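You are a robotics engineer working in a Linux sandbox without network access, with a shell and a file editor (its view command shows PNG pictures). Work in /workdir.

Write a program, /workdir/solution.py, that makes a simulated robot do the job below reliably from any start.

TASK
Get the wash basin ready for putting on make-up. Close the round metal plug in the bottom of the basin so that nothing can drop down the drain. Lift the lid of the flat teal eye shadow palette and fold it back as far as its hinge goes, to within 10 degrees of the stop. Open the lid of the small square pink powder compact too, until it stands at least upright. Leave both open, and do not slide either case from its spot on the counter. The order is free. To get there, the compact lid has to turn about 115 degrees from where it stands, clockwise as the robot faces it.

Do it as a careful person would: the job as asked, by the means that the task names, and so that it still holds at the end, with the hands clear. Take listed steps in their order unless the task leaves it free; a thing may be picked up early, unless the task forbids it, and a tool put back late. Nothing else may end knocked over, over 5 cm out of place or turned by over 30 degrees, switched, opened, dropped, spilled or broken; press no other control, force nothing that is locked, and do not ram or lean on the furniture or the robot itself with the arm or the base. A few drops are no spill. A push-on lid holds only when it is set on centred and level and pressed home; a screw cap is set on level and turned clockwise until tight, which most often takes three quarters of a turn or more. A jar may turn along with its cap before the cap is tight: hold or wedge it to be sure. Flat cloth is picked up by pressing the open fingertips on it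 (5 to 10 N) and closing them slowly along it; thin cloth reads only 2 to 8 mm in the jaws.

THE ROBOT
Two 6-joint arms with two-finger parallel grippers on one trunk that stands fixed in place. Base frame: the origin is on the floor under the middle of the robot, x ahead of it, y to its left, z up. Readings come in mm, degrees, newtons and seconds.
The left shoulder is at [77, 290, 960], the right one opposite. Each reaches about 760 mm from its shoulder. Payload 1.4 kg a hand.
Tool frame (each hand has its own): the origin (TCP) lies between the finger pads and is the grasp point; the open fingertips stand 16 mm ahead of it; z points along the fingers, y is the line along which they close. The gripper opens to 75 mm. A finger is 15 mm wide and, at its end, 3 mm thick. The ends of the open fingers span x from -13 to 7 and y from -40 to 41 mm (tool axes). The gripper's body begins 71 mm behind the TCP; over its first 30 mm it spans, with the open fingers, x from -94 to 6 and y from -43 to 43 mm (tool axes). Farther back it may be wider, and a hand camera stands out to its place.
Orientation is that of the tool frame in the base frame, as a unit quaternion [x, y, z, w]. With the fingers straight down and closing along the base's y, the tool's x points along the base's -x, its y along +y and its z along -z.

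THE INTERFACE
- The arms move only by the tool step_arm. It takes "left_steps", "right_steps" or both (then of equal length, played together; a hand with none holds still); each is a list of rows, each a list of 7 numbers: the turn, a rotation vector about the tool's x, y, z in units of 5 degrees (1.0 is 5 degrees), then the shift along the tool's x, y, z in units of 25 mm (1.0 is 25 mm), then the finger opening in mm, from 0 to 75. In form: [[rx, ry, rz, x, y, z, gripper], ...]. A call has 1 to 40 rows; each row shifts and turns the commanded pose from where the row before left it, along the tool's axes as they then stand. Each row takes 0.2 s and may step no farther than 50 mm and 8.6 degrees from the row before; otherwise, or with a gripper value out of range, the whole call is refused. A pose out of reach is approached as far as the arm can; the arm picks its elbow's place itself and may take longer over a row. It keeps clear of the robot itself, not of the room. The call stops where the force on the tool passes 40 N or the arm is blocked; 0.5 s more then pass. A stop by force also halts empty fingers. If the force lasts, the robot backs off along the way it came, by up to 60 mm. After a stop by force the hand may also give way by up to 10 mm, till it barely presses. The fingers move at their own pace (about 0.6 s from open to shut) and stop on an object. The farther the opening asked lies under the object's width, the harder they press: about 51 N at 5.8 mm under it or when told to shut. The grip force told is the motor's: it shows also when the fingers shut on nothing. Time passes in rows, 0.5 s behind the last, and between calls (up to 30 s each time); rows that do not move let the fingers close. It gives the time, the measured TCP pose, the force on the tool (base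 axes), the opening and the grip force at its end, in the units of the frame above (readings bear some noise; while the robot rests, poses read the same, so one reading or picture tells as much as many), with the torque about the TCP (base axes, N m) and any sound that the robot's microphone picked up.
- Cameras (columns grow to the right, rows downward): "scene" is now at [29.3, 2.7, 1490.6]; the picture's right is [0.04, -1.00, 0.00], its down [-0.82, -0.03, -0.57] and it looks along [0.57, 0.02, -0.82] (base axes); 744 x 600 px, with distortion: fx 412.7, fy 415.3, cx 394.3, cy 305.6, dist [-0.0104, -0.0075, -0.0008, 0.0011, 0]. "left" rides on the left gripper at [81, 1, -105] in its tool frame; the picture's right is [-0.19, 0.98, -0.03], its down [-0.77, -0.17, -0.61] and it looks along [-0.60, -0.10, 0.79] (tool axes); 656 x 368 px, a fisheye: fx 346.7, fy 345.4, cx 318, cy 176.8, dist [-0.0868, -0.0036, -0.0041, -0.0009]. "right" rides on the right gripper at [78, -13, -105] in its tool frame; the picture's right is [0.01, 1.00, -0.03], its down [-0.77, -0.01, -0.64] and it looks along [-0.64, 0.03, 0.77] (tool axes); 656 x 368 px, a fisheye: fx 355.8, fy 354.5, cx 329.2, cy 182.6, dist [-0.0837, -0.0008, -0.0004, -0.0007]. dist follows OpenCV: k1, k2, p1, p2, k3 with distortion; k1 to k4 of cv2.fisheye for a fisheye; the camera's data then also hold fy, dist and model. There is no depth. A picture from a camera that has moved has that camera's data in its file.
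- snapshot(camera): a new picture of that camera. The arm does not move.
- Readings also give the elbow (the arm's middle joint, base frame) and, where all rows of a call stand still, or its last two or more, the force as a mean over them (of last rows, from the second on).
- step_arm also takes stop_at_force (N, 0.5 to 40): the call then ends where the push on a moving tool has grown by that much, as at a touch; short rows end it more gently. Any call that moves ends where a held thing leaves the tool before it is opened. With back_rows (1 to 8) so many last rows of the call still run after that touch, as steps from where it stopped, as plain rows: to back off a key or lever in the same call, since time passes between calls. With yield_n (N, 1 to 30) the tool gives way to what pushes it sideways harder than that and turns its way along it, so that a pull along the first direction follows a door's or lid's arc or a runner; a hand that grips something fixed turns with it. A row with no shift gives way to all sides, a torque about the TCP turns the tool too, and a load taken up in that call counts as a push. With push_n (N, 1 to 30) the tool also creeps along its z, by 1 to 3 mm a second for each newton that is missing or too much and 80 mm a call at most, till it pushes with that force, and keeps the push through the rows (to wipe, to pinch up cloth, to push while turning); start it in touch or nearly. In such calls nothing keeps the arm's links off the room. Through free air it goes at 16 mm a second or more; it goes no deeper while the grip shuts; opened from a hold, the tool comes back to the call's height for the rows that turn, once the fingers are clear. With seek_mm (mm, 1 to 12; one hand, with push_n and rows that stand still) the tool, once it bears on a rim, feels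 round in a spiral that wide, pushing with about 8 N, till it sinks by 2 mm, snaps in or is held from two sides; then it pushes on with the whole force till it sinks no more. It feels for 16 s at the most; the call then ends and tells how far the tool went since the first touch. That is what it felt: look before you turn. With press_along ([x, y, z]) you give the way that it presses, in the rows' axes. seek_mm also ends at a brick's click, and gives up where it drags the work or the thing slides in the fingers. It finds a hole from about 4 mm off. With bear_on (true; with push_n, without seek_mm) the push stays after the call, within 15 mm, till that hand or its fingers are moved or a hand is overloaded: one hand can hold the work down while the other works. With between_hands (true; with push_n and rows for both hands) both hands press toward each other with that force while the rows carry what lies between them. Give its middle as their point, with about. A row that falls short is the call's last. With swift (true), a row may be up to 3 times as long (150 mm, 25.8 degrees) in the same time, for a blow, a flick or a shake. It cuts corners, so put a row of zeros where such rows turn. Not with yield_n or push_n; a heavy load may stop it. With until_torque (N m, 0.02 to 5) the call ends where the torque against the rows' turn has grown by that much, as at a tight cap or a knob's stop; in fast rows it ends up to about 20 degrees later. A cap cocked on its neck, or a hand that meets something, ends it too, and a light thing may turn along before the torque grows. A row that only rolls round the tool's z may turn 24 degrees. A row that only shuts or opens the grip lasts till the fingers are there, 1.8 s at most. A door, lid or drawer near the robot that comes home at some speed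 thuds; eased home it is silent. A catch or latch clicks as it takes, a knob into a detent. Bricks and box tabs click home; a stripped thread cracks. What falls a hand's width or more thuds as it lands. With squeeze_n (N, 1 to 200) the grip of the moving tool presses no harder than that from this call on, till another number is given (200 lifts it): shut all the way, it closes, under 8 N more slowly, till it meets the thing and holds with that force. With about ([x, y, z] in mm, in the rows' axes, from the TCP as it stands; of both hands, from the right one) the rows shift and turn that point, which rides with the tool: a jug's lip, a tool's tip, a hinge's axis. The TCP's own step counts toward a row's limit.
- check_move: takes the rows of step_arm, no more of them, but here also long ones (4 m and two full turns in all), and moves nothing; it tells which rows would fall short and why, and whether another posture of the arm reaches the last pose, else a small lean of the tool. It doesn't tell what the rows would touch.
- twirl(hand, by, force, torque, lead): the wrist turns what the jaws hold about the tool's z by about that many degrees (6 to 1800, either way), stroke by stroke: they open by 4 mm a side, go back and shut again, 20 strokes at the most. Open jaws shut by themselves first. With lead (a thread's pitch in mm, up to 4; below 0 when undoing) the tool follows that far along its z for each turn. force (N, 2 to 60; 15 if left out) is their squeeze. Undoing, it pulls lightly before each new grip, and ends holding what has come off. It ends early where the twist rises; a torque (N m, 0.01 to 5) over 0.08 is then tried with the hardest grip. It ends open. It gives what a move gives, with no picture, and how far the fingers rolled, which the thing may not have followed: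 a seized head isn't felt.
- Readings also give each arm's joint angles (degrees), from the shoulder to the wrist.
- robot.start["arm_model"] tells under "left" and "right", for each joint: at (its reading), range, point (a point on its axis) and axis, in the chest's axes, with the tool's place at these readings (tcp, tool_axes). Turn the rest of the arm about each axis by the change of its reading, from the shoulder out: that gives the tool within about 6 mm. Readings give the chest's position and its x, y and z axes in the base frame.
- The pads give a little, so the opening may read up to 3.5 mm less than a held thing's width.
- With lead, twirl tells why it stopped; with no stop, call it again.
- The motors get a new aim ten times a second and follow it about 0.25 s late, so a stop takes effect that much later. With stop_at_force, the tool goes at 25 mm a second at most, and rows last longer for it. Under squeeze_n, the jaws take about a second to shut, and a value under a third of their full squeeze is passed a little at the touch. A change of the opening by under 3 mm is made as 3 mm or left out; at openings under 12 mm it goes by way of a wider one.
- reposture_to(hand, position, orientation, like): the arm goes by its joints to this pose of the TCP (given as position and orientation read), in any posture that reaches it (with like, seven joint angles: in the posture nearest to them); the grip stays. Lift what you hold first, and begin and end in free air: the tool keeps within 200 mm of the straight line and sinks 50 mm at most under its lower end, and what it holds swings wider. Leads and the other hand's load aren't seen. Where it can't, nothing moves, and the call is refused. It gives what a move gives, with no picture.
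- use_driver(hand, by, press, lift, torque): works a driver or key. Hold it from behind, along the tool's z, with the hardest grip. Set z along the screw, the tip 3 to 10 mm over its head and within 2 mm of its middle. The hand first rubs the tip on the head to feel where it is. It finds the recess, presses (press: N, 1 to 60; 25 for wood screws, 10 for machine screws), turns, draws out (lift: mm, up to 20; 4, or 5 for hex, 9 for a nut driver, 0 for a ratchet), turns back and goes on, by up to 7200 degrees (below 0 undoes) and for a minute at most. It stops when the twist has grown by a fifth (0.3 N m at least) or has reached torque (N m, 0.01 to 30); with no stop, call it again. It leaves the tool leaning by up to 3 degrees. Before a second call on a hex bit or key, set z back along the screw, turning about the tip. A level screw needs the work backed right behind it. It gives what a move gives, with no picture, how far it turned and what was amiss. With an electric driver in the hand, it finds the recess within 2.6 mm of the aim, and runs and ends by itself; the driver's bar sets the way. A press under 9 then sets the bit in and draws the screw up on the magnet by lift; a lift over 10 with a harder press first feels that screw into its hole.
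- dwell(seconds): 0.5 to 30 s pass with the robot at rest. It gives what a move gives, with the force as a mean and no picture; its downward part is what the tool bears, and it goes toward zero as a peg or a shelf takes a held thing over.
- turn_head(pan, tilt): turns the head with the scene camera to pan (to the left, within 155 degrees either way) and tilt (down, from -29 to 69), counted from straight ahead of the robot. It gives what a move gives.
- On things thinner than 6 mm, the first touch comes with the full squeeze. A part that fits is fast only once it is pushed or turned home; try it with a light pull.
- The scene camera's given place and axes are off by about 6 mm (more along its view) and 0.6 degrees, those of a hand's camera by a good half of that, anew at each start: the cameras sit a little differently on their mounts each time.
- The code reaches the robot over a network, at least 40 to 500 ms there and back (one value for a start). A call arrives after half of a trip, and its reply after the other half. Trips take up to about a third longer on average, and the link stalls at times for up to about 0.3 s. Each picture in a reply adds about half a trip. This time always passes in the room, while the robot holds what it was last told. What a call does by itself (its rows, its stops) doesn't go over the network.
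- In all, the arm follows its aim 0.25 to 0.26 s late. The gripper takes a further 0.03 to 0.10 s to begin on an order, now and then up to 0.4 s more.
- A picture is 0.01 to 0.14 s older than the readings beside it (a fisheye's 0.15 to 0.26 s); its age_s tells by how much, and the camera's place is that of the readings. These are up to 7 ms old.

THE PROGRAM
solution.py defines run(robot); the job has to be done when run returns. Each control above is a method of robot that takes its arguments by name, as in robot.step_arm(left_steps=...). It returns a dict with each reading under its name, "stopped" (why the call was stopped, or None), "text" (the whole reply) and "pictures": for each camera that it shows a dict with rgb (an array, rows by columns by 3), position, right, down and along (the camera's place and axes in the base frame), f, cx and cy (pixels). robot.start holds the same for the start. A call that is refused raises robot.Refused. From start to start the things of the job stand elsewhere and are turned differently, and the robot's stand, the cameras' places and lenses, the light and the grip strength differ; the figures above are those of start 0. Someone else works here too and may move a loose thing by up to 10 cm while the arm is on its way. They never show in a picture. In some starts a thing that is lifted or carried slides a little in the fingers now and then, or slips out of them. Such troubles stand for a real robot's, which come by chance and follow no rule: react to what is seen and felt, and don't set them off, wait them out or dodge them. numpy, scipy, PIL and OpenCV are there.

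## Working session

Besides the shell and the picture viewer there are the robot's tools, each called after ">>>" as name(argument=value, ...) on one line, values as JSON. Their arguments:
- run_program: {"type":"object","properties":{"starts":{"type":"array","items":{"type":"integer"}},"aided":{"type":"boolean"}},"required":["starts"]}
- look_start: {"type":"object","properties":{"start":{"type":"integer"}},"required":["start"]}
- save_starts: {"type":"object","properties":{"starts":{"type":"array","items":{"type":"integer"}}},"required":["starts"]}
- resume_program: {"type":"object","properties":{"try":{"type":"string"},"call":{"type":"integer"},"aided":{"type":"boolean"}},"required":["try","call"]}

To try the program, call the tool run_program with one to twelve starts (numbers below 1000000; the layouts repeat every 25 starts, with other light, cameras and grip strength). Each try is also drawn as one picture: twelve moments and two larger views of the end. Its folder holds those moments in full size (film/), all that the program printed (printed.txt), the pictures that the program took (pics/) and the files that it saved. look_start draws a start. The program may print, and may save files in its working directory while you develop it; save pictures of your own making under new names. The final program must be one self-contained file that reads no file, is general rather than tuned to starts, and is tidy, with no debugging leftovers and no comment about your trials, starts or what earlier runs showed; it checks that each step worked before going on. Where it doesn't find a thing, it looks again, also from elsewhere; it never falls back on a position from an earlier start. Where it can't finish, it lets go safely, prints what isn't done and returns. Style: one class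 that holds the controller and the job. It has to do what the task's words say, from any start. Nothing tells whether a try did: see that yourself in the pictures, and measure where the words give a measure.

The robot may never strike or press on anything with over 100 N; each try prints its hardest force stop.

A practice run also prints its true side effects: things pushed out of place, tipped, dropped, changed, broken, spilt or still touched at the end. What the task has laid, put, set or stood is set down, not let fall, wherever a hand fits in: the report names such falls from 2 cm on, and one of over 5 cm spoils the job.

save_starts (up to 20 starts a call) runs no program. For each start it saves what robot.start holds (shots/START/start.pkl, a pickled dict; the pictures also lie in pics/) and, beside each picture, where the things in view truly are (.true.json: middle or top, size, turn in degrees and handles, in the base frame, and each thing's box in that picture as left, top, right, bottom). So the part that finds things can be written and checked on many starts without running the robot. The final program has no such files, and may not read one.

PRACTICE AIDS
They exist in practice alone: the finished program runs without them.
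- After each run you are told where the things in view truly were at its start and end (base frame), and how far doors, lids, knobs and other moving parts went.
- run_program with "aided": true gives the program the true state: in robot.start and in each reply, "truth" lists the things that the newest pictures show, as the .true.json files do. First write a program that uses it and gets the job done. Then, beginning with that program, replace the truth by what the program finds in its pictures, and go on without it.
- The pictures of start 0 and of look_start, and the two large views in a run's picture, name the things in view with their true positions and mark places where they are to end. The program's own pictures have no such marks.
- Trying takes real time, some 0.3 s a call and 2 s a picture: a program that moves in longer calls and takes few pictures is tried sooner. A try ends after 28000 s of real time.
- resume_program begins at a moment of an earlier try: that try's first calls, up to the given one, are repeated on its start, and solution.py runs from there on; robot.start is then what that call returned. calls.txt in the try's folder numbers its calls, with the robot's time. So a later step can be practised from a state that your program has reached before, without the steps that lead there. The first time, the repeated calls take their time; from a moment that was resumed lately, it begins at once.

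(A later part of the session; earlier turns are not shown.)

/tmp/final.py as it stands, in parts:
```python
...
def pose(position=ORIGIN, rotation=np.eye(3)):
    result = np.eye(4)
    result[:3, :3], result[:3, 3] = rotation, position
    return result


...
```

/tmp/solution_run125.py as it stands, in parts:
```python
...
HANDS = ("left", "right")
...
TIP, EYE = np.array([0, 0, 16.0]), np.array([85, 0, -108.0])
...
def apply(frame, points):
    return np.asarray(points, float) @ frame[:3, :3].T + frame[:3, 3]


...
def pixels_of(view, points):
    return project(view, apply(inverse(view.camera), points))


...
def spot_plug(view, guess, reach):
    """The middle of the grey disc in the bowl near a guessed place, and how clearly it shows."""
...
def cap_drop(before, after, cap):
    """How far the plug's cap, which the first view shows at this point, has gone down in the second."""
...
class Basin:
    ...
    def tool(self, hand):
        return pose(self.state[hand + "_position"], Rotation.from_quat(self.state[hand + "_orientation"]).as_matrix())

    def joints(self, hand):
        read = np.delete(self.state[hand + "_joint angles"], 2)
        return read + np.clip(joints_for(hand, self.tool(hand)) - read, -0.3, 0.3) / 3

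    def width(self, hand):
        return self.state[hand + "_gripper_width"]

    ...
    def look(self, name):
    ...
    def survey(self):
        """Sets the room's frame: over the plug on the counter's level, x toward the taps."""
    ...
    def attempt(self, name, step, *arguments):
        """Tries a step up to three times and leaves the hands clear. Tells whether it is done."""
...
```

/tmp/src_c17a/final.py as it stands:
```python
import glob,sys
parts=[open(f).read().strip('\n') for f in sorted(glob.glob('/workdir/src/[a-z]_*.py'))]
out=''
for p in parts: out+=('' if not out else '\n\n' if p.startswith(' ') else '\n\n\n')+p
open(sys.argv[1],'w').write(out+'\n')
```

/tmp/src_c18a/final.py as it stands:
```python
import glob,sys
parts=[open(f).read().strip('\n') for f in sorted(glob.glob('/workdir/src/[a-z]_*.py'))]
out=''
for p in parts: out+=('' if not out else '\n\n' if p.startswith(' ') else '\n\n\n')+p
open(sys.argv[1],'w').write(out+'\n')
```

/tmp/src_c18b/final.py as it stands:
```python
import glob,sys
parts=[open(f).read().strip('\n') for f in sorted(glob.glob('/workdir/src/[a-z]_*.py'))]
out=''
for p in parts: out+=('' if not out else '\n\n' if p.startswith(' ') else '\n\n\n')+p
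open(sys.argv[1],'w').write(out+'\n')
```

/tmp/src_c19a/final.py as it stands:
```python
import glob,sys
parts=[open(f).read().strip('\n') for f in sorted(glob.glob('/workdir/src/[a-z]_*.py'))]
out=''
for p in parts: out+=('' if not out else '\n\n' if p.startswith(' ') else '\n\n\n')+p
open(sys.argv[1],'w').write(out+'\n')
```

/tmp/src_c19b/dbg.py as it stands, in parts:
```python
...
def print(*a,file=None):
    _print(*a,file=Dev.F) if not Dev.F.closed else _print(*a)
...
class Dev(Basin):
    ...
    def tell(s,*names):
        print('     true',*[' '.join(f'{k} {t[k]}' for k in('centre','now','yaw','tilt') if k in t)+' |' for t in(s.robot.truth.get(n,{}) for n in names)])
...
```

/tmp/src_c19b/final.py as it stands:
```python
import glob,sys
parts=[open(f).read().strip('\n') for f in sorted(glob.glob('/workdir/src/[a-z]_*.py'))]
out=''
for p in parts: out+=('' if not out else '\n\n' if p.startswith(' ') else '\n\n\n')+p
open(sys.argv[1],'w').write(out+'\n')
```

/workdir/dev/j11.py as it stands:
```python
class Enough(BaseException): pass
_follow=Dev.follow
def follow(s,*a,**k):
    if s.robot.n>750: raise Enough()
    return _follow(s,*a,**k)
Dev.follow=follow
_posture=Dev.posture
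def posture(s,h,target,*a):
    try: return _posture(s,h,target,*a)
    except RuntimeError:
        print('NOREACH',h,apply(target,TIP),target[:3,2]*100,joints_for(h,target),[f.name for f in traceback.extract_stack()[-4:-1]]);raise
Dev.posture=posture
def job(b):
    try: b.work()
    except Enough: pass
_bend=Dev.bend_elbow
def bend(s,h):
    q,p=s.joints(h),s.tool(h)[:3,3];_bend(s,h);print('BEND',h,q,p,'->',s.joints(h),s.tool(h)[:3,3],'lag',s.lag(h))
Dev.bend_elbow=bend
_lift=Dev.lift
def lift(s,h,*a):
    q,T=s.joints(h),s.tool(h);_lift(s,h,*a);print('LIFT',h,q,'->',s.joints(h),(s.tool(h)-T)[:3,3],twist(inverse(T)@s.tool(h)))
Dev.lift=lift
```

```bash
cd /workdir; cat > dev/j16.py <<'E'
_fp=fit_plug
def fit_plug(*a):
    f=_fp(*a);print('plug',a[1],f.centre,round(f.scale,2),round(f.clearness,2));Dev.VIEWS[-1]['plug']=a[1];return f
_job=job
def job(b):
    x=b.robot.truth['basin stopper']['centre'][0]
    if x>690: b.survey();b.attempt('plug',b.close_plug)
    elif abs(x-613)<2: b.survey();b.attempt('palette',b.open_case,'palette')
    else: b.survey();b.attempt('plug',b.close_plug);b.attempt('compact',b.open_case,'compact')
E
cat dev/j11.py dev/j16.py > dev/j17.py; src/mk j17; cat dev/ps.py; ls runs/125_start352/pics | head -50 | tr '\n' ' '
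```

```text
undefined: set() unused: {'time', '_job'}
import sys,glob,os,cv2,numpy as np
d=glob.glob('/workdir/runs/'+sys.argv[1])[0];cols=int(sys.argv[2]);ims=[]
P={int(os.path.basename(p).split('_')[0]):p for p in glob.glob(d+'/pics/*.png')}
ns=[]
for a in sys.argv[3:]:
    if '-' in a: lo,hi=map(int,a.split('-'));ns+=[n for n in sorted(P) if lo<=n<=hi]
    else: ns.append(int(a))
w=1600//cols;h=w*368//656
for n in ns:
    im=cv2.resize(cv2.imread(P[n]),(w,h),interpolation=cv2.INTER_AREA);cv2.putText(im,os.path.basename(P[n])[:-4],(3,14),0,.5,(0,0,255),1);ims.append(im)
while len(ims)%cols: ims.append(ims[0]*0)
cv2.imwrite('/workdir/dev/t.png',np.vstack([np.hstack(ims[i:i+cols]) for i in range(0,len(ims),cols)]))
000_left.json 000_left.png 000_right.json 000_right.png 000_scene.json 000_scene.png 002_left.json 002_left.png 003_right.json 003_right.png 006_left.json 006_left.png 007_right.json 007_right.png 009_left.json 009_left.png 010_right.json 010_right.png 012_left.json 012_left.png 013_right.json 013_right.png 016_left.json 016_left.png 017_right.json 017_right.png 018_scene.json 018_scene.png 019_scene.json 019_scene.png 024_left.json 024_left.png 031_left.json 031_left.png 033_left.json 033_left.png 041_left.json 041_left.png 043_left.json 043_left.png 049_scene.json 049_scene.png 052_right.json 052_right.png 055_scene.json 055_scene.png 058_right.json 058_right.png 060_right.json 060_right.png 
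```

>>> run_program(starts=[345,348,352,355], aided=true)

```text
start 345: the program ran to its end; ended at 320 s after 202 calls; force stops 0; side effects: none; picture: runs/126_start345/film.png
truly, at the start (base frame, mm): basin stopper middle [558.0, -75.0, 695.0], slid to 14.0 (shut 0.0, open 14.0); compact lid middle [651.0, 222.0, 808.0], turned to -0.0 degrees (shut 0.0, open 115.0); compact lid middle [282.0, -99.0, 806.0], turned to -0.0 degrees (shut 0.0, open 115.0); soap pump middle [473.0, -282.0, 967.0], slid to -0.0 (shut 0.0, open 12.0); bath soap box middle [509.0, -349.0, 1049.0], turned -138.0 degrees; soap bottle middle [467.0, -286.0, 869.0], turned -173.0 degrees; sprayer trigger middle [232.0, -472.0, 679.0], turned to -0.0 degrees (shut 0.0, open 9.0); bidet sprayer middle [263.0, -492.0, 659.0], turned 132.0 degrees; powder compact middle [282.0, -100.0, 797.0], turned 129.0 degrees; framed picture middle [111.0, -728.0, 915.0], turned -138.0 degrees; small rubber duck middle [551.0, -296.0, 1053.0], turned -168.0 degrees; body lotion bottle middle [68.0, -667.0, 834.0], turned -150.0 degrees; flush lever middle [108.0, -474.0, 679.0], turned to -0.0 degrees (shut 0.0, open 32.0); tip-out tray middle [452.0, 101.0, 659.0], turned to -0.0 degrees (shut 0.0, open 40.0); toothbrush middle [599.0, -296.0, 1124.0], turned -48.0 degrees; tank lid middle [53.0, -676.0, 733.0], turned 132.0 degrees
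truly, at the end (base frame, mm): basin stopper middle [558.0, -75.0, 681.0], slid to -0.0 (shut 0.0, open 14.0); compact lid middle [651.0, 222.0, 808.0], turned to -0.0 degrees (shut 0.0, open 115.0); compact lid middle [238.0, -127.0, 826.0], turned to 114.5 degrees (shut 0.0, open 115.0); bathroom light switch middle [623.0, 347.0, 1197.0], turned to 50.0 degrees (shut 0.0, open 50.0); fan switch middle [658.0, 308.0, 1188.0], turned to -0.0 degrees (shut 0.0, open 50.0); toothbrush middle [599.0, -296.0, 1124.0], turned -48.0 degrees; right mirror door middle [471.0, -324.0, 1722.0], slid to 0.0 (shut 0.0, open 225.0); bath soap box middle [509.0, -349.0, 1049.0], turned -138.0 degrees; small rubber duck middle [551.0, -296.0, 1053.0], turned -168.0 degrees; soap pump middle [473.0, -282.0, 967.0], slid to -0.0 (shut 0.0, open 12.0)
truly, parts that move: basin stopper slides from 0 (shut) to 14 (open) mm: 14 at the start, -0 to 14 on the way, -0 at the end; compact lid turns from 0 (shut) to 115 (open) degrees: -0 at the start, -0 to -0 on the way, -0 at the end; compact lid turns from 0 (shut) to 115 (open) degrees: -0 at the start, -0 to -0 on the way, -0 at the end; soap pump slides from 0 (shut) to 12 (open) mm: -0 at the start, -0 to -0 on the way, -0 at the end; sprayer trigger turns from 0 (shut) to 9 (open) degrees: -0 at the start, -0 to -0 on the way, -0 at the end; flush lever turns from 0 (shut) to 32 (open) degrees: -0 at the start, -0 to -0 on the way, -0 at the end; tip-out tray turns from 0 (shut) to 40 (open) degrees: -0 at the start, -0 to -0 on the way, -0 at the end; bathroom light switch turns from 0 (shut) to 50 (open) degrees: 50 at the start, 50 to 50 on the way, 50 at the end

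start 348: the program ran to its end; ended at 54 s after 36 calls; force stops 0; side effects: none; picture: runs/126_start348/film.png
truly, at the start (base frame, mm): basin stopper middle [700.0, 42.0, 709.0], slid to 14.0 (shut 0.0, open 14.0); compact lid middle [638.0, 289.0, 824.0], turned to -0.0 degrees (shut 0.0, open 115.0); compact lid middle [705.0, -204.0, 821.0], turned to -0.0 degrees (shut 0.0, open 115.0); bathroom light switch middle [456.0, 392.0, 1211.0], turned to 50.0 degrees (shut 0.0, open 50.0); fan switch middle [508.0, 388.0, 1201.0], turned to -0.0 degrees (shut 0.0, open 50.0); tip-out tray middle [501.0, 97.0, 673.0], turned to -0.0 degrees (shut 0.0, open 40.0); eye shadow palette middle [639.0, 289.0, 814.0], turned -72.0 degrees; powder compact middle [705.0, -204.0, 812.0], turned -18.0 degrees
truly, at the end (base frame, mm): basin stopper middle [700.0, 42.0, 695.0], slid to 0.0 (shut 0.0, open 14.0); compact lid middle [638.0, 289.0, 824.0], turned to -0.0 degrees (shut 0.0, open 115.0); compact lid middle [705.0, -204.0, 821.0], turned to -0.0 degrees (shut 0.0, open 115.0); bathroom light switch middle [456.0, 392.0, 1211.0], turned to 50.0 degrees (shut 0.0, open 50.0); fan switch middle [508.0, 388.0, 1201.0], turned to -0.0 degrees (shut 0.0, open 50.0)
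truly, parts that move: basin stopper slides from 0 (shut) to 14 (open) mm: 14 at the start, -0 to 14 on the way, 0 at the end; compact lid turns from 0 (shut) to 115 (open) degrees: -0 at the start, -0 to -0 on the way, -0 at the end; compact lid turns from 0 (shut) to 115 (open) degrees: -0 at the start, -0 to -0 on the way, -0 at the end; bathroom light switch turns from 0 (shut) to 50 (open) degrees: 50 at the start, 50 to 50 on the way, 50 at the end; fan switch turns from 0 (shut) to 50 (open) degrees: -0 at the start, -0 to -0 on the way, -0 at the end; tip-out tray turns from 0 (shut) to 40 (open) degrees: -0 at the start, -0 to -0 on the way, -0 at the end; hot basin tap turns from 0 (shut) to 120 (open) degrees: 0 at the start, 0 to 0 on the way, 0 at the end; cold basin tap turns from 0 (shut) to 120 (open) degrees: 0 at the start, 0 to 0 on the way, 0 at the end

start 352: the program ran to its end; ended at 72 s after 36 calls; force stops 0; side effects: none; picture: runs/126_start352/film.png
truly, at the start (base frame, mm): basin stopper middle [694.0, 193.0, 711.0], slid to 14.0 (shut 0.0, open 14.0); compact lid middle [591.0, 437.0, 824.0], turned to -0.0 degrees (shut 0.0, open 115.0); compact lid middle [527.0, -69.0, 824.0], turned to -0.0 degrees (shut 0.0, open 115.0); powder compact middle [527.0, -69.0, 814.0], turned 74.0 degrees; bathroom light switch middle [392.0, 496.0, 1213.0], turned to 50.0 degrees (shut 0.0, open 50.0); fan switch middle [444.0, 501.0, 1204.0], turned to -0.0 degrees (shut 0.0, open 50.0); tip-out tray middle [489.0, 213.0, 675.0], turned to -0.0 degrees (shut 0.0, open 40.0); eye shadow palette middle [592.0, 436.0, 815.0], turned -127.0 degrees
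truly, at the end (base frame, mm): basin stopper middle [694.0, 193.0, 711.0], slid to 14.0 (shut 0.0, open 14.0); compact lid middle [591.0, 437.0, 824.0], turned to -0.0 degrees (shut 0.0, open 115.0); compact lid middle [527.0, -69.0, 824.0], turned to -0.0 degrees (shut 0.0, open 115.0); bathroom light switch middle [392.0, 496.0, 1213.0], turned to 50.0 degrees (shut 0.0, open 50.0); fan switch middle [444.0, 501.0, 1204.0], turned to -0.0 degrees (shut 0.0, open 50.0)
truly, parts that move: basin stopper slides from 0 (shut) to 14 (open) mm: 14 at the start, 14 to 14 on the way, 14 at the end; compact lid turns from 0 (shut) to 115 (open) degrees: -0 at the start, -0 to -0 on the way, -0 at the end; compact lid turns from 0 (shut) to 115 (open) degrees: -0 at the start, -0 to -0 on the way, -0 at the end; bathroom light switch turns from 0 (shut) to 50 (open) degrees: 50 at the start, 50 to 50 on the way, 50 at the end; fan switch turns from 0 (shut) to 50 (open) degrees: -0 at the start, -0 to -0 on the way, -0 at the end; tip-out tray turns from 0 (shut) to 40 (open) degrees: -0 at the start, -0 to -0 on the way, -0 at the end; compact lid turns from 0 (shut) to 115 (open) degrees: -0 at the start, -0 to -0 on the way, -0 at the end; hot basin tap turns from 0 (shut) to 120 (open) degrees: 0 at the start, 0 to 0 on the way, 0 at the end

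start 355: the program ran to its end; ended at 83 s after 38 calls; force stops 0; side effects: none; picture: runs/126_start355/film.png
truly, at the start (base frame, mm): basin stopper middle [613.0, -42.0, 701.0], slid to 14.0 (shut 0.0, open 14.0); compact lid middle [751.0, 192.0, 816.0], turned to -0.0 degrees (shut 0.0, open 115.0); compact lid middle [317.0, -75.0, 814.0], turned to -0.0 degrees (shut 0.0, open 115.0); powder compact middle [318.0, -75.0, 805.0], turned -54.0 degrees; tip-out tray middle [492.0, 125.0, 666.0], turned to -0.0 degrees (shut 0.0, open 40.0); soap pump middle [585.0, -295.0, 973.0], slid to -0.0 (shut 0.0, open 12.0); soap bottle middle [580.0, -300.0, 876.0], turned -169.0 degrees; bath soap box middle [588.0, -319.0, 1056.0], turned -133.0 degrees; bathroom light switch middle [640.0, 385.0, 1204.0], turned to 50.0 degrees (shut 0.0, open 50.0); small rubber duck middle [626.0, -263.0, 1059.0], turned -163.0 degrees; fan switch middle [678.0, 349.0, 1194.0], turned to -0.0 degrees (shut 0.0, open 50.0)
truly, at the end (base frame, mm): basin stopper middle [613.0, -42.0, 701.0], slid to 14.0 (shut 0.0, open 14.0); compact lid middle [751.0, 192.0, 816.0], turned to -0.0 degrees (shut 0.0, open 115.0); compact lid middle [317.0, -75.0, 814.0], turned to -0.0 degrees (shut 0.0, open 115.0); bathroom light switch middle [640.0, 385.0, 1204.0], turned to 50.0 degrees (shut 0.0, open 50.0); toothbrush middle [673.0, -258.0, 1131.0], turned -43.0 degrees; fan switch middle [678.0, 349.0, 1194.0], turned to -0.0 degrees (shut 0.0, open 50.0); bath soap box middle [588.0, -319.0, 1056.0], turned -133.0 degrees; small rubber duck middle [626.0, -263.0, 1059.0], turned -163.0 degrees; right mirror door middle [549.0, -297.0, 1729.0],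 slid to 0.0 (shut 0.0, open 225.0)
truly, parts that move: basin stopper slides from 0 (shut) to 14 (open) mm: 14 at the start, 14 to 14 on the way, 14 at the end; compact lid turns from 0 (shut) to 115 (open) degrees: -0 at the start, -0 to -0 on the way, -0 at the end; compact lid turns from 0 (shut) to 115 (open) degrees: -0 at the start, -0 to -0 on the way, -0 at the end; tip-out tray turns from 0 (shut) to 40 (open) degrees: -0 at the start, -0 to -0 on the way, -0 at the end; soap pump slides from 0 (shut) to 12 (open) mm: -0 at the start, -0 to -0 on the way, -0 at the end; bathroom light switch turns from 0 (shut) to 50 (open) degrees: 50 at the start, 50 to 50 on the way, 50 at the end; fan switch turns from 0 (shut) to 50 (open) degrees: -0 at the start, -0 to -0 on the way, -0 at the end; right mirror door slides from 0 (shut) to 225 (open) mm: 0 at the start, 0 to 0 on the way, 0 at the end
```

```bash
cd /workdir; n=$(ls runs | cut -d_ -f1 | sort -n | tail -1); for d in runs/${n}_*; do echo "== $d"; grep -v " sup " $d/track.txt | cut -c1-190 | head -30; done; python dev/ps.py 125_start352 3 19 24 31 33 41 43
```

```text
== runs/126_start345
ROOM [ 2.4 -1.6  8. ] -0.7
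MARK plug 17 9.4
plug [558.4 -77.9 687. ] [546.4 -89.4 687. ] 0.96 1.49
plug [548.1 -88.8 683.1] [550.1 -88.8 683.1] 0.96 1.45
SIGHT right [551.8 -88.  679.9] [ -6.6 -10.1  -7.1] slack 44
PRESS right 7 aim [551.8 -88.  679.9] level 678
DROP 15.0
MARK compact 37 54.3
TAKE compact left [0.  0.  6.3] [  0.  -34.2 -94. ] score 22.0
LIFT left [49.4 50.2 75.8 55.1 70.9 91.6] -> [49.1 46.3 66.4 69.6 70.9 91.3] [ 2.   1.8 70.1] [-1.  -0.  -0.5]
MARK up64 64 102.7
SETTING (0, 10, -1) 53 -14
TAKE compact right [-18.   -0.    4.5] [-55.9   1.   82.9] score 24.0
PINCH r base exp 50.7 got 51.9 out 0.0
FREE right 0 14.4
 now 10.3
TAKE compact left [ 0.   1.5 11.4] [-29.2  -3.3 -95.6] score 32.0
TAKE compact left [  0.  -11.3  41.8] [ 17.4 -49.2 -85.3] score 16.0
PINCH l faces exp 6.7 got 5.4 out 0.0
MARK down153 153 242.0
DOWN compact 53
SEEN compact lid 22 [-4. 12.] 6.0 true 18 off [-4. 13.  0.] yaw 5
MARK spread168 168 271.7
SPREAD
  WAY [ 0.  13.8 13.9] [  0.  -55.9 -82.9] [  0.  -52.1  35.1] score 25
SEEN compact lid 114 [-15.  -0.] 4.0 true 114 off [-16.  -0.   0.] yaw 5
== runs/126_start348
ROOM [13.6  1.2 -6. ] 0.1
MARK plug 17 9.6
plug [713.7  42.1 687. ] [702.2  40.1 687. ] 1.06 1.1
plug [698.3  39.5 691.3] [699.3  39.5 691.3] 1.0 0.93
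SIGHT left [699.3  39.5 691.3] [-14.4  -2.6   4.3] slack 19
PRESS left 7 aim [699.3  39.5 691.3] level 694
DROP 14.5
== runs/126_start352
ROOM [15.4  0.  -8. ] -0.2
MARK plug 17 11.9
plug [709.3 194.6 687. ] [712.3 205.6 687. ] 1.16 0.78
plug [705.3 200.1 700.7] [765.3 258.1 700.7] 1.06 0.11
Trying again: plug, as the left camera doesn't make out the plug.
plug [709.3 194.6 687. ] [762.8 250.1 687. ] 1.02 0.12
Trying again: plug, as the left camera doesn't make out the plug.
plug [709.3 194.6 687. ] [711.3 204.6 687. ] 1.14 0.85
plug [705.2 199.9 699.2] [768.7 265.9 699.2] 0.96 0.11
Not done: plug, as the left camera doesn't make out the plug.
== runs/126_start355
ROOM [18.2  6.8  2. ] -0.5
MARK plug 17 10.3
MARK palette 17 10.3
Trying again: palette, as no hand could set it down open.
MARK palette 24 30.4
Trying again: palette, as no hand could set it down open.
MARK palette 31 48.5
AT [0. 0.] 0.0 true -0 off [0. 0. 0.] yaw 0
AT [0. 0.] 0.0 true -0 off [0. 0. 0.] yaw 0
Not done: palette, as no hand could set it down open.
```

View /workdir/dev/t.png

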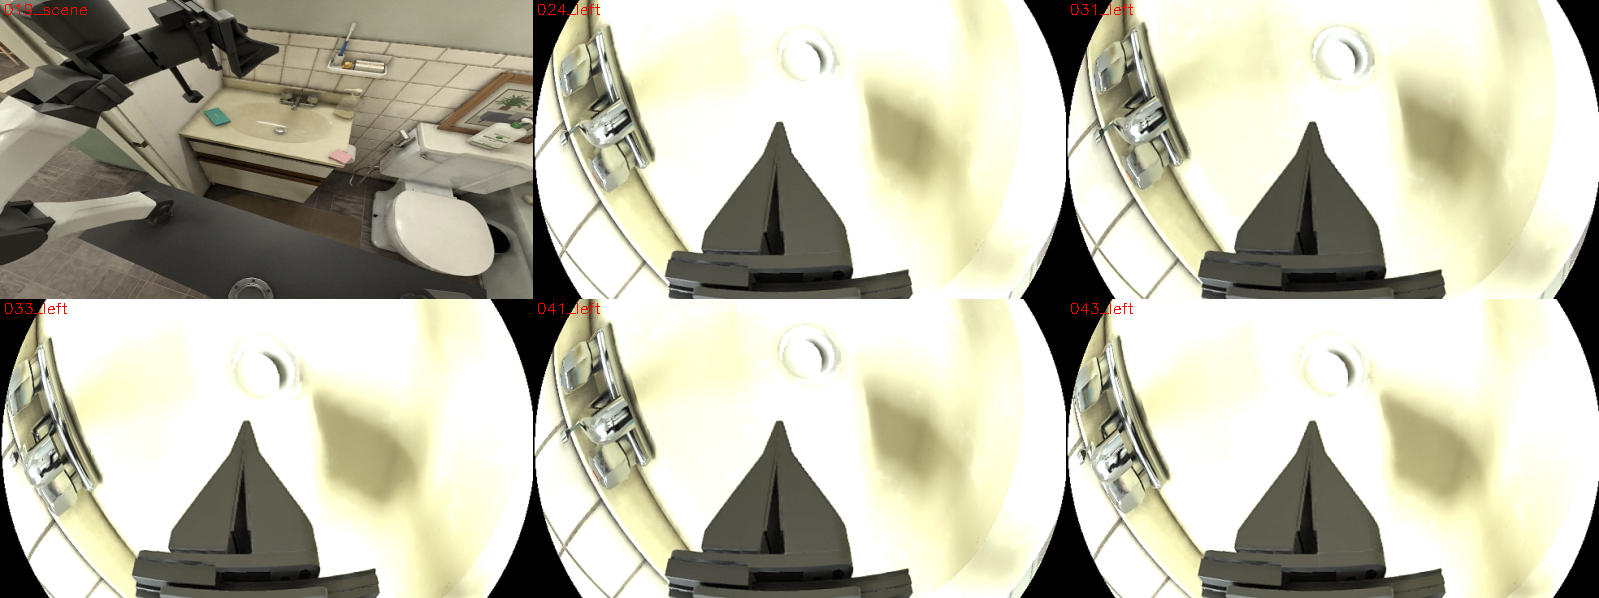

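```bash
cd /workdir; ls runs/125_start348/pics/*.png | sed -n '14,32p' | xargs -n1 basename | tr '\n' ' '; sed -n '18,75p' runs/125_start348/calls.txt | awk '{printf "%s:%s:%s ",$1,$2,substr($4,1,4)}'; echo; cat > /tmp/v.py <<'E'
import sys,json,glob,cv2,numpy as np
sys.path.insert(0,'/tmp');import importlib.util
def load(path='/tmp/final.py'):
    sp=importlib.util.spec_from_file_location('S',path);S=importlib.util.module_from_spec(sp);sp.loader.exec_module(S);return S
S=load()
from types import SimpleNamespace as NS
np.set_printoptions(precision=1,suppress=True,linewidth=200)
def view(p):
    j=json.load(open(p[:-4]+'.json'));rgb=cv2.imread(p)[...,::-1].astype(np.float32)
    u,_,v=np.linalg.svd(np.column_stack([j['right'],j['down'],j['along']]))
    return NS(rgb=rgb,camera=S.pose(j['position'],u@v),matrix=np.array([[j['f'],0,j['cx']],[0,j['fy'],j['cy']],[0,0,1]]),dist=np.array(j['dist'],float),fisheye=j['model']=='fisheye')
E
cat runs/125_start348/pics/019_scene.json | head -c 600
```

```text
017_scene.png 018_scene.png 023_left.png 025_left.png 042_scene.png 044_left.png 047_left.png 058_scene.png 061_scene.png 064_right.png 068_right.png 071_scene.png 073_right.png 077_right.png 079_right.png 084_right.png 089_right.png 092_right.png 097_right.png 18:13.2:step 19:14.2:step 20:20.1:step 21:20.3:snap 22:23.4:step 23:23.5:snap 24:28.0:step 25:29.4:step 26:30.9:step 27:33.2:step 28:35.0:step 29:37.3:step 30:39.6:step 31:42.4:step 32:45.3:step 33:46.8:step 34:51.1:step 35:51.2:snap 36:55.7:step 37:55.8:snap 38:58.9:step 39:59.0:snap 40:63.5:step 41:65.2:step 42:67.2:step 43:73.5:step 44:76.9:step 45:78.3:step 46:83.2:step 47:83.3:snap 48:84.9:step 49:86.0:step 50:86.1:snap 51:92.2:step 52:92.3:snap 53:101.3:step 54:102.4:step 55:102.5:snap 56:107.7:step 57:107.8:snap 58:113.1:step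 59:113.3:snap 60:115.4:step 61:116.8:step 62:117.0:snap 63:119.1:step 64:119.3:snap 65:121.8:step 66:123.3:step 67:125.0:step 68:125.1:snap 69:128.0:step 70:129.7:step 71:131.2:step 72:131.3:snap 73:133.9:step 74:135.2:step 75:135.3:snap cat: runs/125_start348/pics/019_scene.json: No such file or directory
```

```bash
cd /workdir; python - <<'E'
exec(open('/tmp/v.py').read())
d='runs/125_start348/pics/'
V={n:view(glob.glob(d+'%03d_*.png'%n)[0]) for n in (18,23,25,42,44,47,58)}
plug,c=S.spot_plug(V[18],np.array([700,42,687.]),230);print(plug,c)
cap=plug+14*S.Z
for n in (42,58): print(n,S.cap_drop(V[18],V[n],cap))
rows=[]
for n in (18,42,58):
    p=S.pixels_of(V[n],plug).astype(int);rows.append(cv2.resize(V[n].rgb[p[1]-25:p[1]+25,p[0]-25:p[0]+25],(400,400),interpolation=cv2.INTER_CUBIC))
rows.append(rows[0]*0)
r2=[cv2.resize(V[n].rgb[:,144:512],(400,400)) for n in (23,25,44,47)]
cv2.imwrite('dev/t.png',np.vstack([np.hstack(rows),np.hstack(r2)])[...,::-1])
for n in (23,25,44,47):
    f=S.fit_plug(V[n],np.array([700,40,692.]));print(n,f)
E
```

```text
[712.5  44.  687. ] 0.055450965
42 8.5
58 8.5
23 namespace(clearness=np.float32(1.1022301), centre=array([701.5,  39.5, 692. ]), scale=np.float64(1.06))
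25 namespace(clearness=np.float32(0.9628544), centre=array([698.5,  40. , 692. ]), scale=np.float64(1.08))
44 namespace(clearness=np.float32(1.3307943), centre=array([701.,  40., 692.]), scale=np.float64(1.02))
47 namespace(clearness=np.float32(1.1603901), centre=array([695. ,  40.5, 692. ]), scale=np.float64(1.1600000000000001))[ WARN:0@0.770] global loadsave.cpp:1063 imwrite_ Unsupported depth image for selected encoder is fallbacked to CV_8U.
```

View /workdir/dev/t.png

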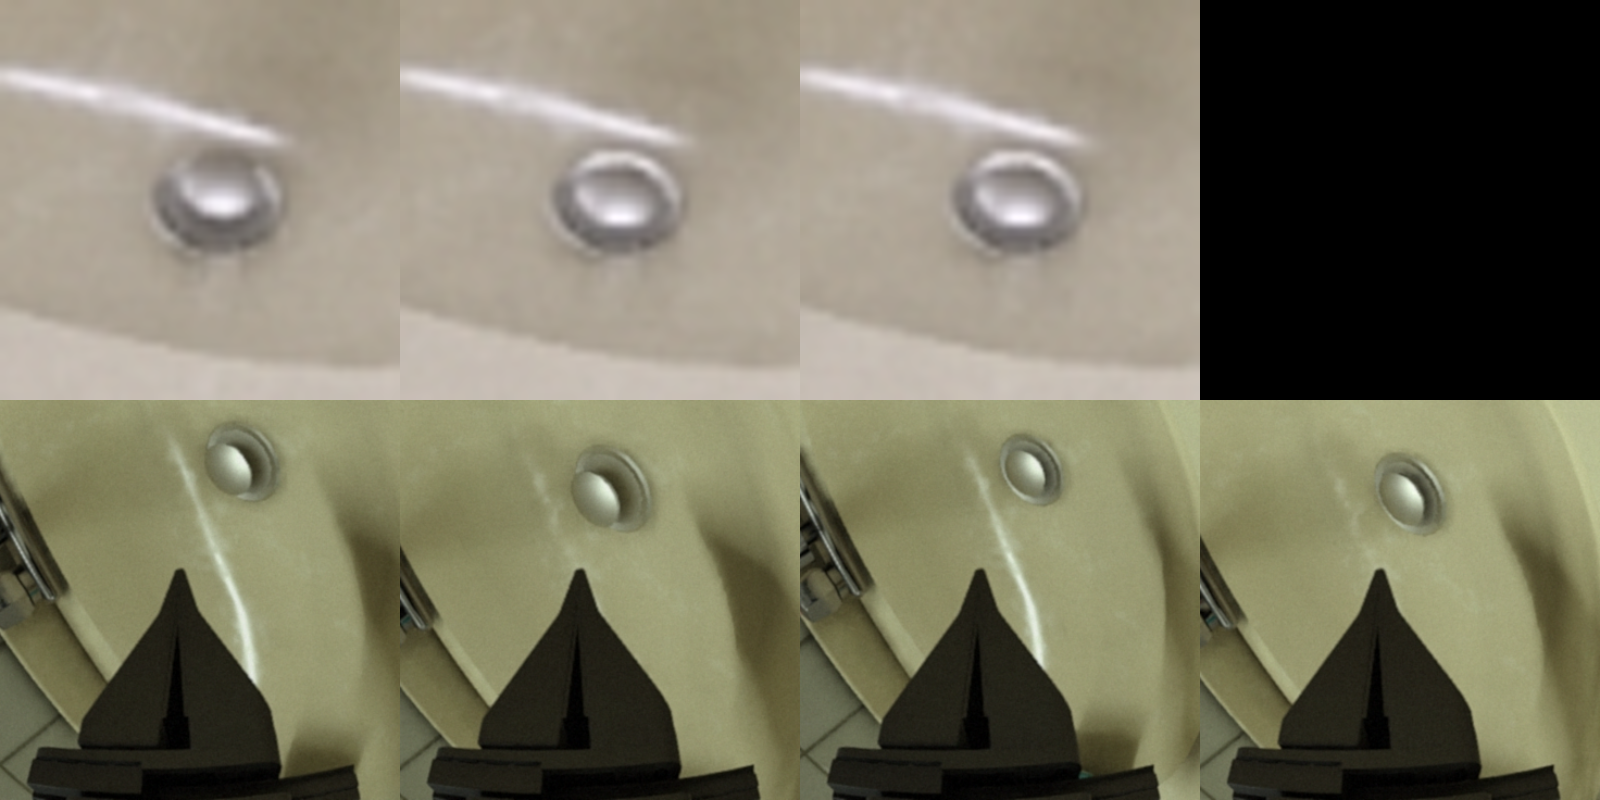

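```bash
cd /workdir; for f in $(ls runs/{9[0-9],1[0-2][0-9]}_*/track.txt runs/0[6-9]*_*/track.txt 2>/dev/null); do l=$(grep -E "^DROP" $f | awk '{printf "%s ",$2}'); [ -n "$l" ] && echo "$l"; done | sort | uniq -c | sort -rn | head -30; echo; for f in $(grep -l -E "^PRESS .* 12 " runs/*/track.txt | tail -8); do echo $f; grep -E "^(PRESS|DROP|SIGHT)" $f | head -9| cut -c1-120; done 2>/dev/null | tail -50
```

```text
     34 15.0 
     29 15.5 
     26 16.0 
     13 14.5 
     11 16.5 
      4 17.0 
      2 13.5 
      1 8.0 14.5 
      1 5.5 
      1 18.5 
      1 14.0 

runs/119_start73/track.txt
SIGHT left [692.8  36.3 695.2] [-23.3  -8.5   8.2] slack 24
PRESS left 7 aim [692.8  36.3 695.2] level 701
DROP 8.0
SIGHT left [687.8  35.8 701.5] [-5.  -0.5  0. ] slack 30
PRESS left 12 aim [687.8  35.8 701.5] level 690
DROP 14.5
```

```bash
cd /workdir; ls runs/125_start345/pics/*.png | xargs -n1 basename | sed -n '40,90p' | tr '\n' ' '; echo;  awk '$1>135 && $1<200 {printf "%s:%s:%s ",$1,$2,substr($4,1,2)}' runs/125_start345/calls.txt; ls runs/125_start345/film
```

```text
114_right.png 117_right.png 121_right.png 125_right.png 127_left.png 131_left.png 133_left.png 136_left.png 141_left.png 144_left.png 151_right.png 155_right.png 157_left.png 159_left.png 161_left.png 164_left.png 168_left.png 172_left.png 175_left.png 178_left.png 185_left.png 196_scene.png 200_scene.png 202_left.png 204_left.png 212_scene.png 216_scene.png 219_scene.png 221_left.png 223_scene.png 225_left.png 227_left.png 230_left.png 232_left.png 235_left.png 239_left.png 242_left.png 246_left.png 249_left.png 254_left.png 256_left.png 258_right.png 261_right.png 263_right.png 267_right.png 270_right.png 274_right.png 279_right.png 281_right.png 284_right.png 287_right.png 
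136:215.5:sn 137:217.6:st 138:217.7:sn 139:220.1:st 140:221.5:st 141:222.9:st 142:223.0:sn 143:225.9:st 144:227.3:st 145:228.7:st 146:228.8:sn 147:230.5:st 148:230.6:sn 149:234.6:st 150:235.5:st 151:235.6:sn 152:240.5:st 153:241.7:st 154:243.9:st 155:248.2:st 156:253.3:st 157:253.4:sn 158:256.2:st 159:257.6:st 160:259.0:st 161:261.0:st 162:263.2:st 163:265.2:st 164:267.6:st 165:272.0:st 166:272.1:sn 167:273.6:st 168:275.8:st 169:279.4:st 170:279.5:sn 171:286.0:st 172:286.1:sn 173:288.0:st 174:288.1:sn 175:290.6:st 176:291.8:st 177:293.7:st 178:298.6:st 179:299.6:st 180:300.9:st 181:300.9:sn 182:303.6:st 183:304.8:st 184:305.8:st 185:305.9:sn 186:308.5:st 187:309.5:st 188:309.6:sn 189:314.8:st 190:314.9:sn 191:319.6:st 192:319.7:sn 193:326.8:st 194:326.9:sn 195:328.8:st 196:328.9:sn 197:330.8:st 198:332.2:st 199:332.3:sn 00_0s.png
01_36s.png
02_54s.png
03_84s.png
04_131s.png
05_182s.png
06_230s.png
07_299s.png
08_356s.png
09_466s.png
10_518s.png
11_536s.png
```

```bash
cd /workdir; cat > dev/j18.py <<'E'
def job(b):
    for h in HANDS: print(h,'TIP',apply(b.tool(h),TIP),'z',b.tool(h)[:3,2]*100,'q',b.joints(h),'F',b.state[h+'_contact_force'],b.width(h))
    print([l for l in b.state['text'].split('\n') if not l.startswith(('left_','right_','chest','head','time'))])
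    b.look('scene');b.look('left');b.look('right');b.tell('basin stopper','clid','powder compact')
E
src/mk j18; python dev/ps.py 125_start345 4 178 185 196 200 202 204 212 216
```

```text
undefined: set() unused: {'time'}
```

View /workdir/dev/t.png

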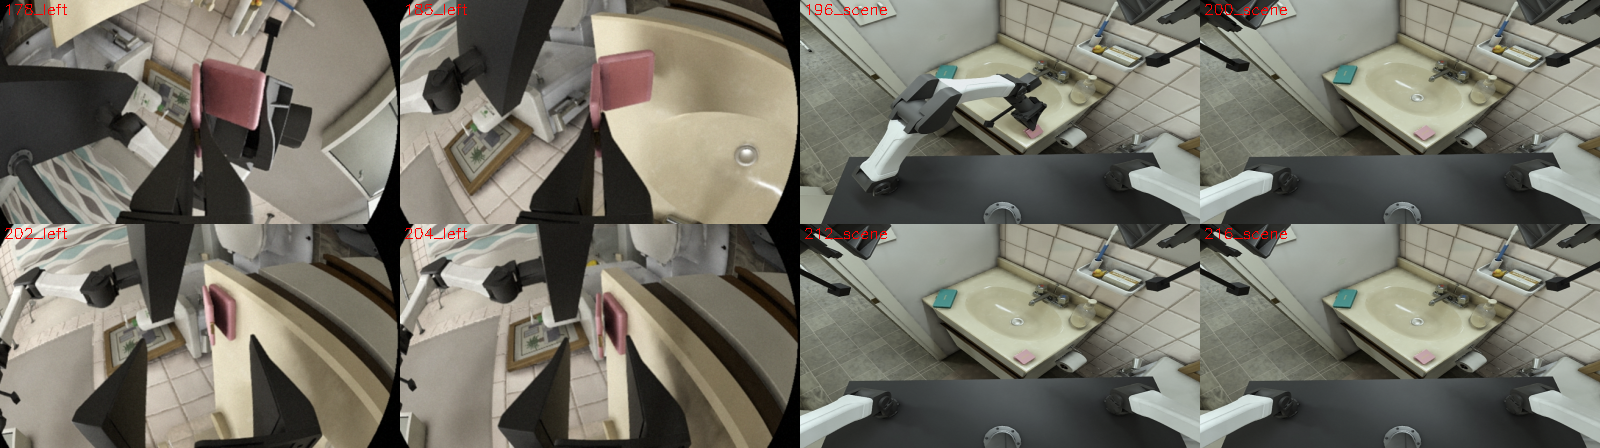

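>>> resume_program(try="125_start348", call=42)

```text
start 348: the program ran to its end; ended at 68 s after 3 calls; force stops 0; side effects: none; picture: runs/127_start348/film.png
truly, at the start (base frame, mm): basin stopper middle [700.0, 42.0, 709.0], slid to 14.0 (shut 0.0, open 14.0); compact lid middle [638.0, 289.0, 824.0], turned to -0.0 degrees (shut 0.0, open 115.0); compact lid middle [705.0, -204.0, 821.0], turned to -0.0 degrees (shut 0.0, open 115.0); bathroom light switch middle [456.0, 392.0, 1211.0], turned to 50.0 degrees (shut 0.0, open 50.0); fan switch middle [508.0, 388.0, 1201.0], turned to -0.0 degrees (shut 0.0, open 50.0); tip-out tray middle [501.0, 97.0, 673.0], turned to -0.0 degrees (shut 0.0, open 40.0); eye shadow palette middle [639.0, 289.0, 814.0], turned -72.0 degrees; powder compact middle [705.0, -204.0, 812.0], turned -18.0 degrees
truly, at the end (base frame, mm): basin stopper middle [700.0, 42.0, 700.0], slid to 5.6 (shut 0.0, open 14.0); compact lid middle [638.0, 289.0, 824.0], turned to -0.0 degrees (shut 0.0, open 115.0); compact lid middle [705.0, -204.0, 821.0], turned to -0.0 degrees (shut 0.0, open 115.0); tip-out tray middle [501.0, 97.0, 673.0], turned to -0.0 degrees (shut 0.0, open 40.0); hot basin tap middle [854.0, 56.0, 855.0], turned to 0.0 degrees (shut 0.0, open 120.0); cold basin tap middle [846.0, -53.0, 855.0], turned to 0.0 degrees (shut 0.0, open 120.0); drain lift rod middle [867.0, 0.0, 890.0], slid to 12.0 (shut 0.0, open 20.0); powder compact middle [705.0, -204.0, 812.0], turned -18.0 degrees; soap bottle middle [795.0, -152.0, 883.0], turned -107.0 degrees; eye shadow palette middle [639.0, 289.0, 814.0], turned -72.0 degrees; soap pump middle [793.0, -145.0, 980.0], slid to -0.0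 (shut 0.0, open 12.0); toilet roll middle [709.0, -280.0, 541.0], turned 175.0 degrees; small rubber duck middle [847.0, -124.0, 1066.0], turned -125.0 degrees; bath soap box middle [853.0, -191.0, 1063.0], turned -95.0 degrees; vanity door middle [497.0, 97.0, 353.0], turned to 0.0 degrees (shut 0.0, open 100.0)
truly, parts that move: basin stopper slides from 0 (shut) to 14 (open) mm: 14 at the start, 5.6 to 14 on the way, 5.6 at the end; compact lid turns from 0 (shut) to 115 (open) degrees: -0 at the start, -0 to -0 on the way, -0 at the end; compact lid turns from 0 (shut) to 115 (open) degrees: -0 at the start, -0 to -0 on the way, -0 at the end; bathroom light switch turns from 0 (shut) to 50 (open) degrees: 50 at the start, 50 to 50 on the way, 50 at the end; fan switch turns from 0 (shut) to 50 (open) degrees: -0 at the start, -0 to -0 on the way, -0 at the end; tip-out tray turns from 0 (shut) to 40 (open) degrees: -0 at the start, -0 to -0 on the way, -0 at the end; hot basin tap turns from 0 (shut) to 120 (open) degrees: 0 at the start, 0 to 0 on the way, 0 at the end; cold basin tap turns from 0 (shut) to 120 (open) degrees: 0 at the start, 0 to 0 on the way, 0 at the end
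```

>>> resume_program(try="125_start348", call=43)

```text
start 348: the program ran to its end; ended at 74 s after 3 calls; force stops 0; side effects: none; picture: runs/128_start348/film.png
truly, at the start (base frame, mm): basin stopper middle [700.0, 42.0, 709.0], slid to 14.0 (shut 0.0, open 14.0); compact lid middle [638.0, 289.0, 824.0], turned to -0.0 degrees (shut 0.0, open 115.0); compact lid middle [705.0, -204.0, 821.0], turned to -0.0 degrees (shut 0.0, open 115.0); bathroom light switch middle [456.0, 392.0, 1211.0], turned to 50.0 degrees (shut 0.0, open 50.0); fan switch middle [508.0, 388.0, 1201.0], turned to -0.0 degrees (shut 0.0, open 50.0); tip-out tray middle [501.0, 97.0, 673.0], turned to -0.0 degrees (shut 0.0, open 40.0); eye shadow palette middle [639.0, 289.0, 814.0], turned -72.0 degrees; powder compact middle [705.0, -204.0, 812.0], turned -18.0 degrees
truly, at the end (base frame, mm): basin stopper middle [700.0, 42.0, 700.0], slid to 5.6 (shut 0.0, open 14.0); compact lid middle [638.0, 289.0, 824.0], turned to -0.0 degrees (shut 0.0, open 115.0); compact lid middle [705.0, -204.0, 821.0], turned to -0.0 degrees (shut 0.0, open 115.0); tip-out tray middle [501.0, 97.0, 673.0], turned to -0.0 degrees (shut 0.0, open 40.0); hot basin tap middle [854.0, 56.0, 855.0], turned to 0.0 degrees (shut 0.0, open 120.0); cold basin tap middle [846.0, -53.0, 855.0], turned to 0.0 degrees (shut 0.0, open 120.0); eye shadow palette middle [639.0, 289.0, 814.0], turned -72.0 degrees; drain lift rod middle [867.0, 0.0, 890.0], slid to 12.0 (shut 0.0, open 20.0); powder compact middle [705.0, -204.0, 812.0], turned -18.0 degrees; soap bottle middle [795.0, -152.0, 883.0], turned -107.0 degrees; soap pump middle [793.0, -145.0, 980.0], slid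 to -0.0 (shut 0.0, open 12.0); toilet roll middle [709.0, -280.0, 541.0], turned 175.0 degrees; small rubber duck middle [847.0, -124.0, 1066.0], turned -125.0 degrees; vanity door middle [497.0, 97.0, 353.0], turned to 0.0 degrees (shut 0.0, open 100.0); bath soap box middle [853.0, -191.0, 1063.0], turned -95.0 degrees
truly, parts that move: basin stopper slides from 0 (shut) to 14 (open) mm: 14 at the start, 5.6 to 14 on the way, 5.6 at the end; compact lid turns from 0 (shut) to 115 (open) degrees: -0 at the start, -0 to -0 on the way, -0 at the end; compact lid turns from 0 (shut) to 115 (open) degrees: -0 at the start, -0 to -0 on the way, -0 at the end; bathroom light switch turns from 0 (shut) to 50 (open) degrees: 50 at the start, 50 to 50 on the way, 50 at the end; fan switch turns from 0 (shut) to 50 (open) degrees: -0 at the start, -0 to -0 on the way, -0 at the end; tip-out tray turns from 0 (shut) to 40 (open) degrees: -0 at the start, -0 to -0 on the way, -0 at the end; hot basin tap turns from 0 (shut) to 120 (open) degrees: 0 at the start, 0 to 0 on the way, 0 at the end; cold basin tap turns from 0 (shut) to 120 (open) degrees: 0 at the start, 0 to 0 on the way, 0 at the end
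```

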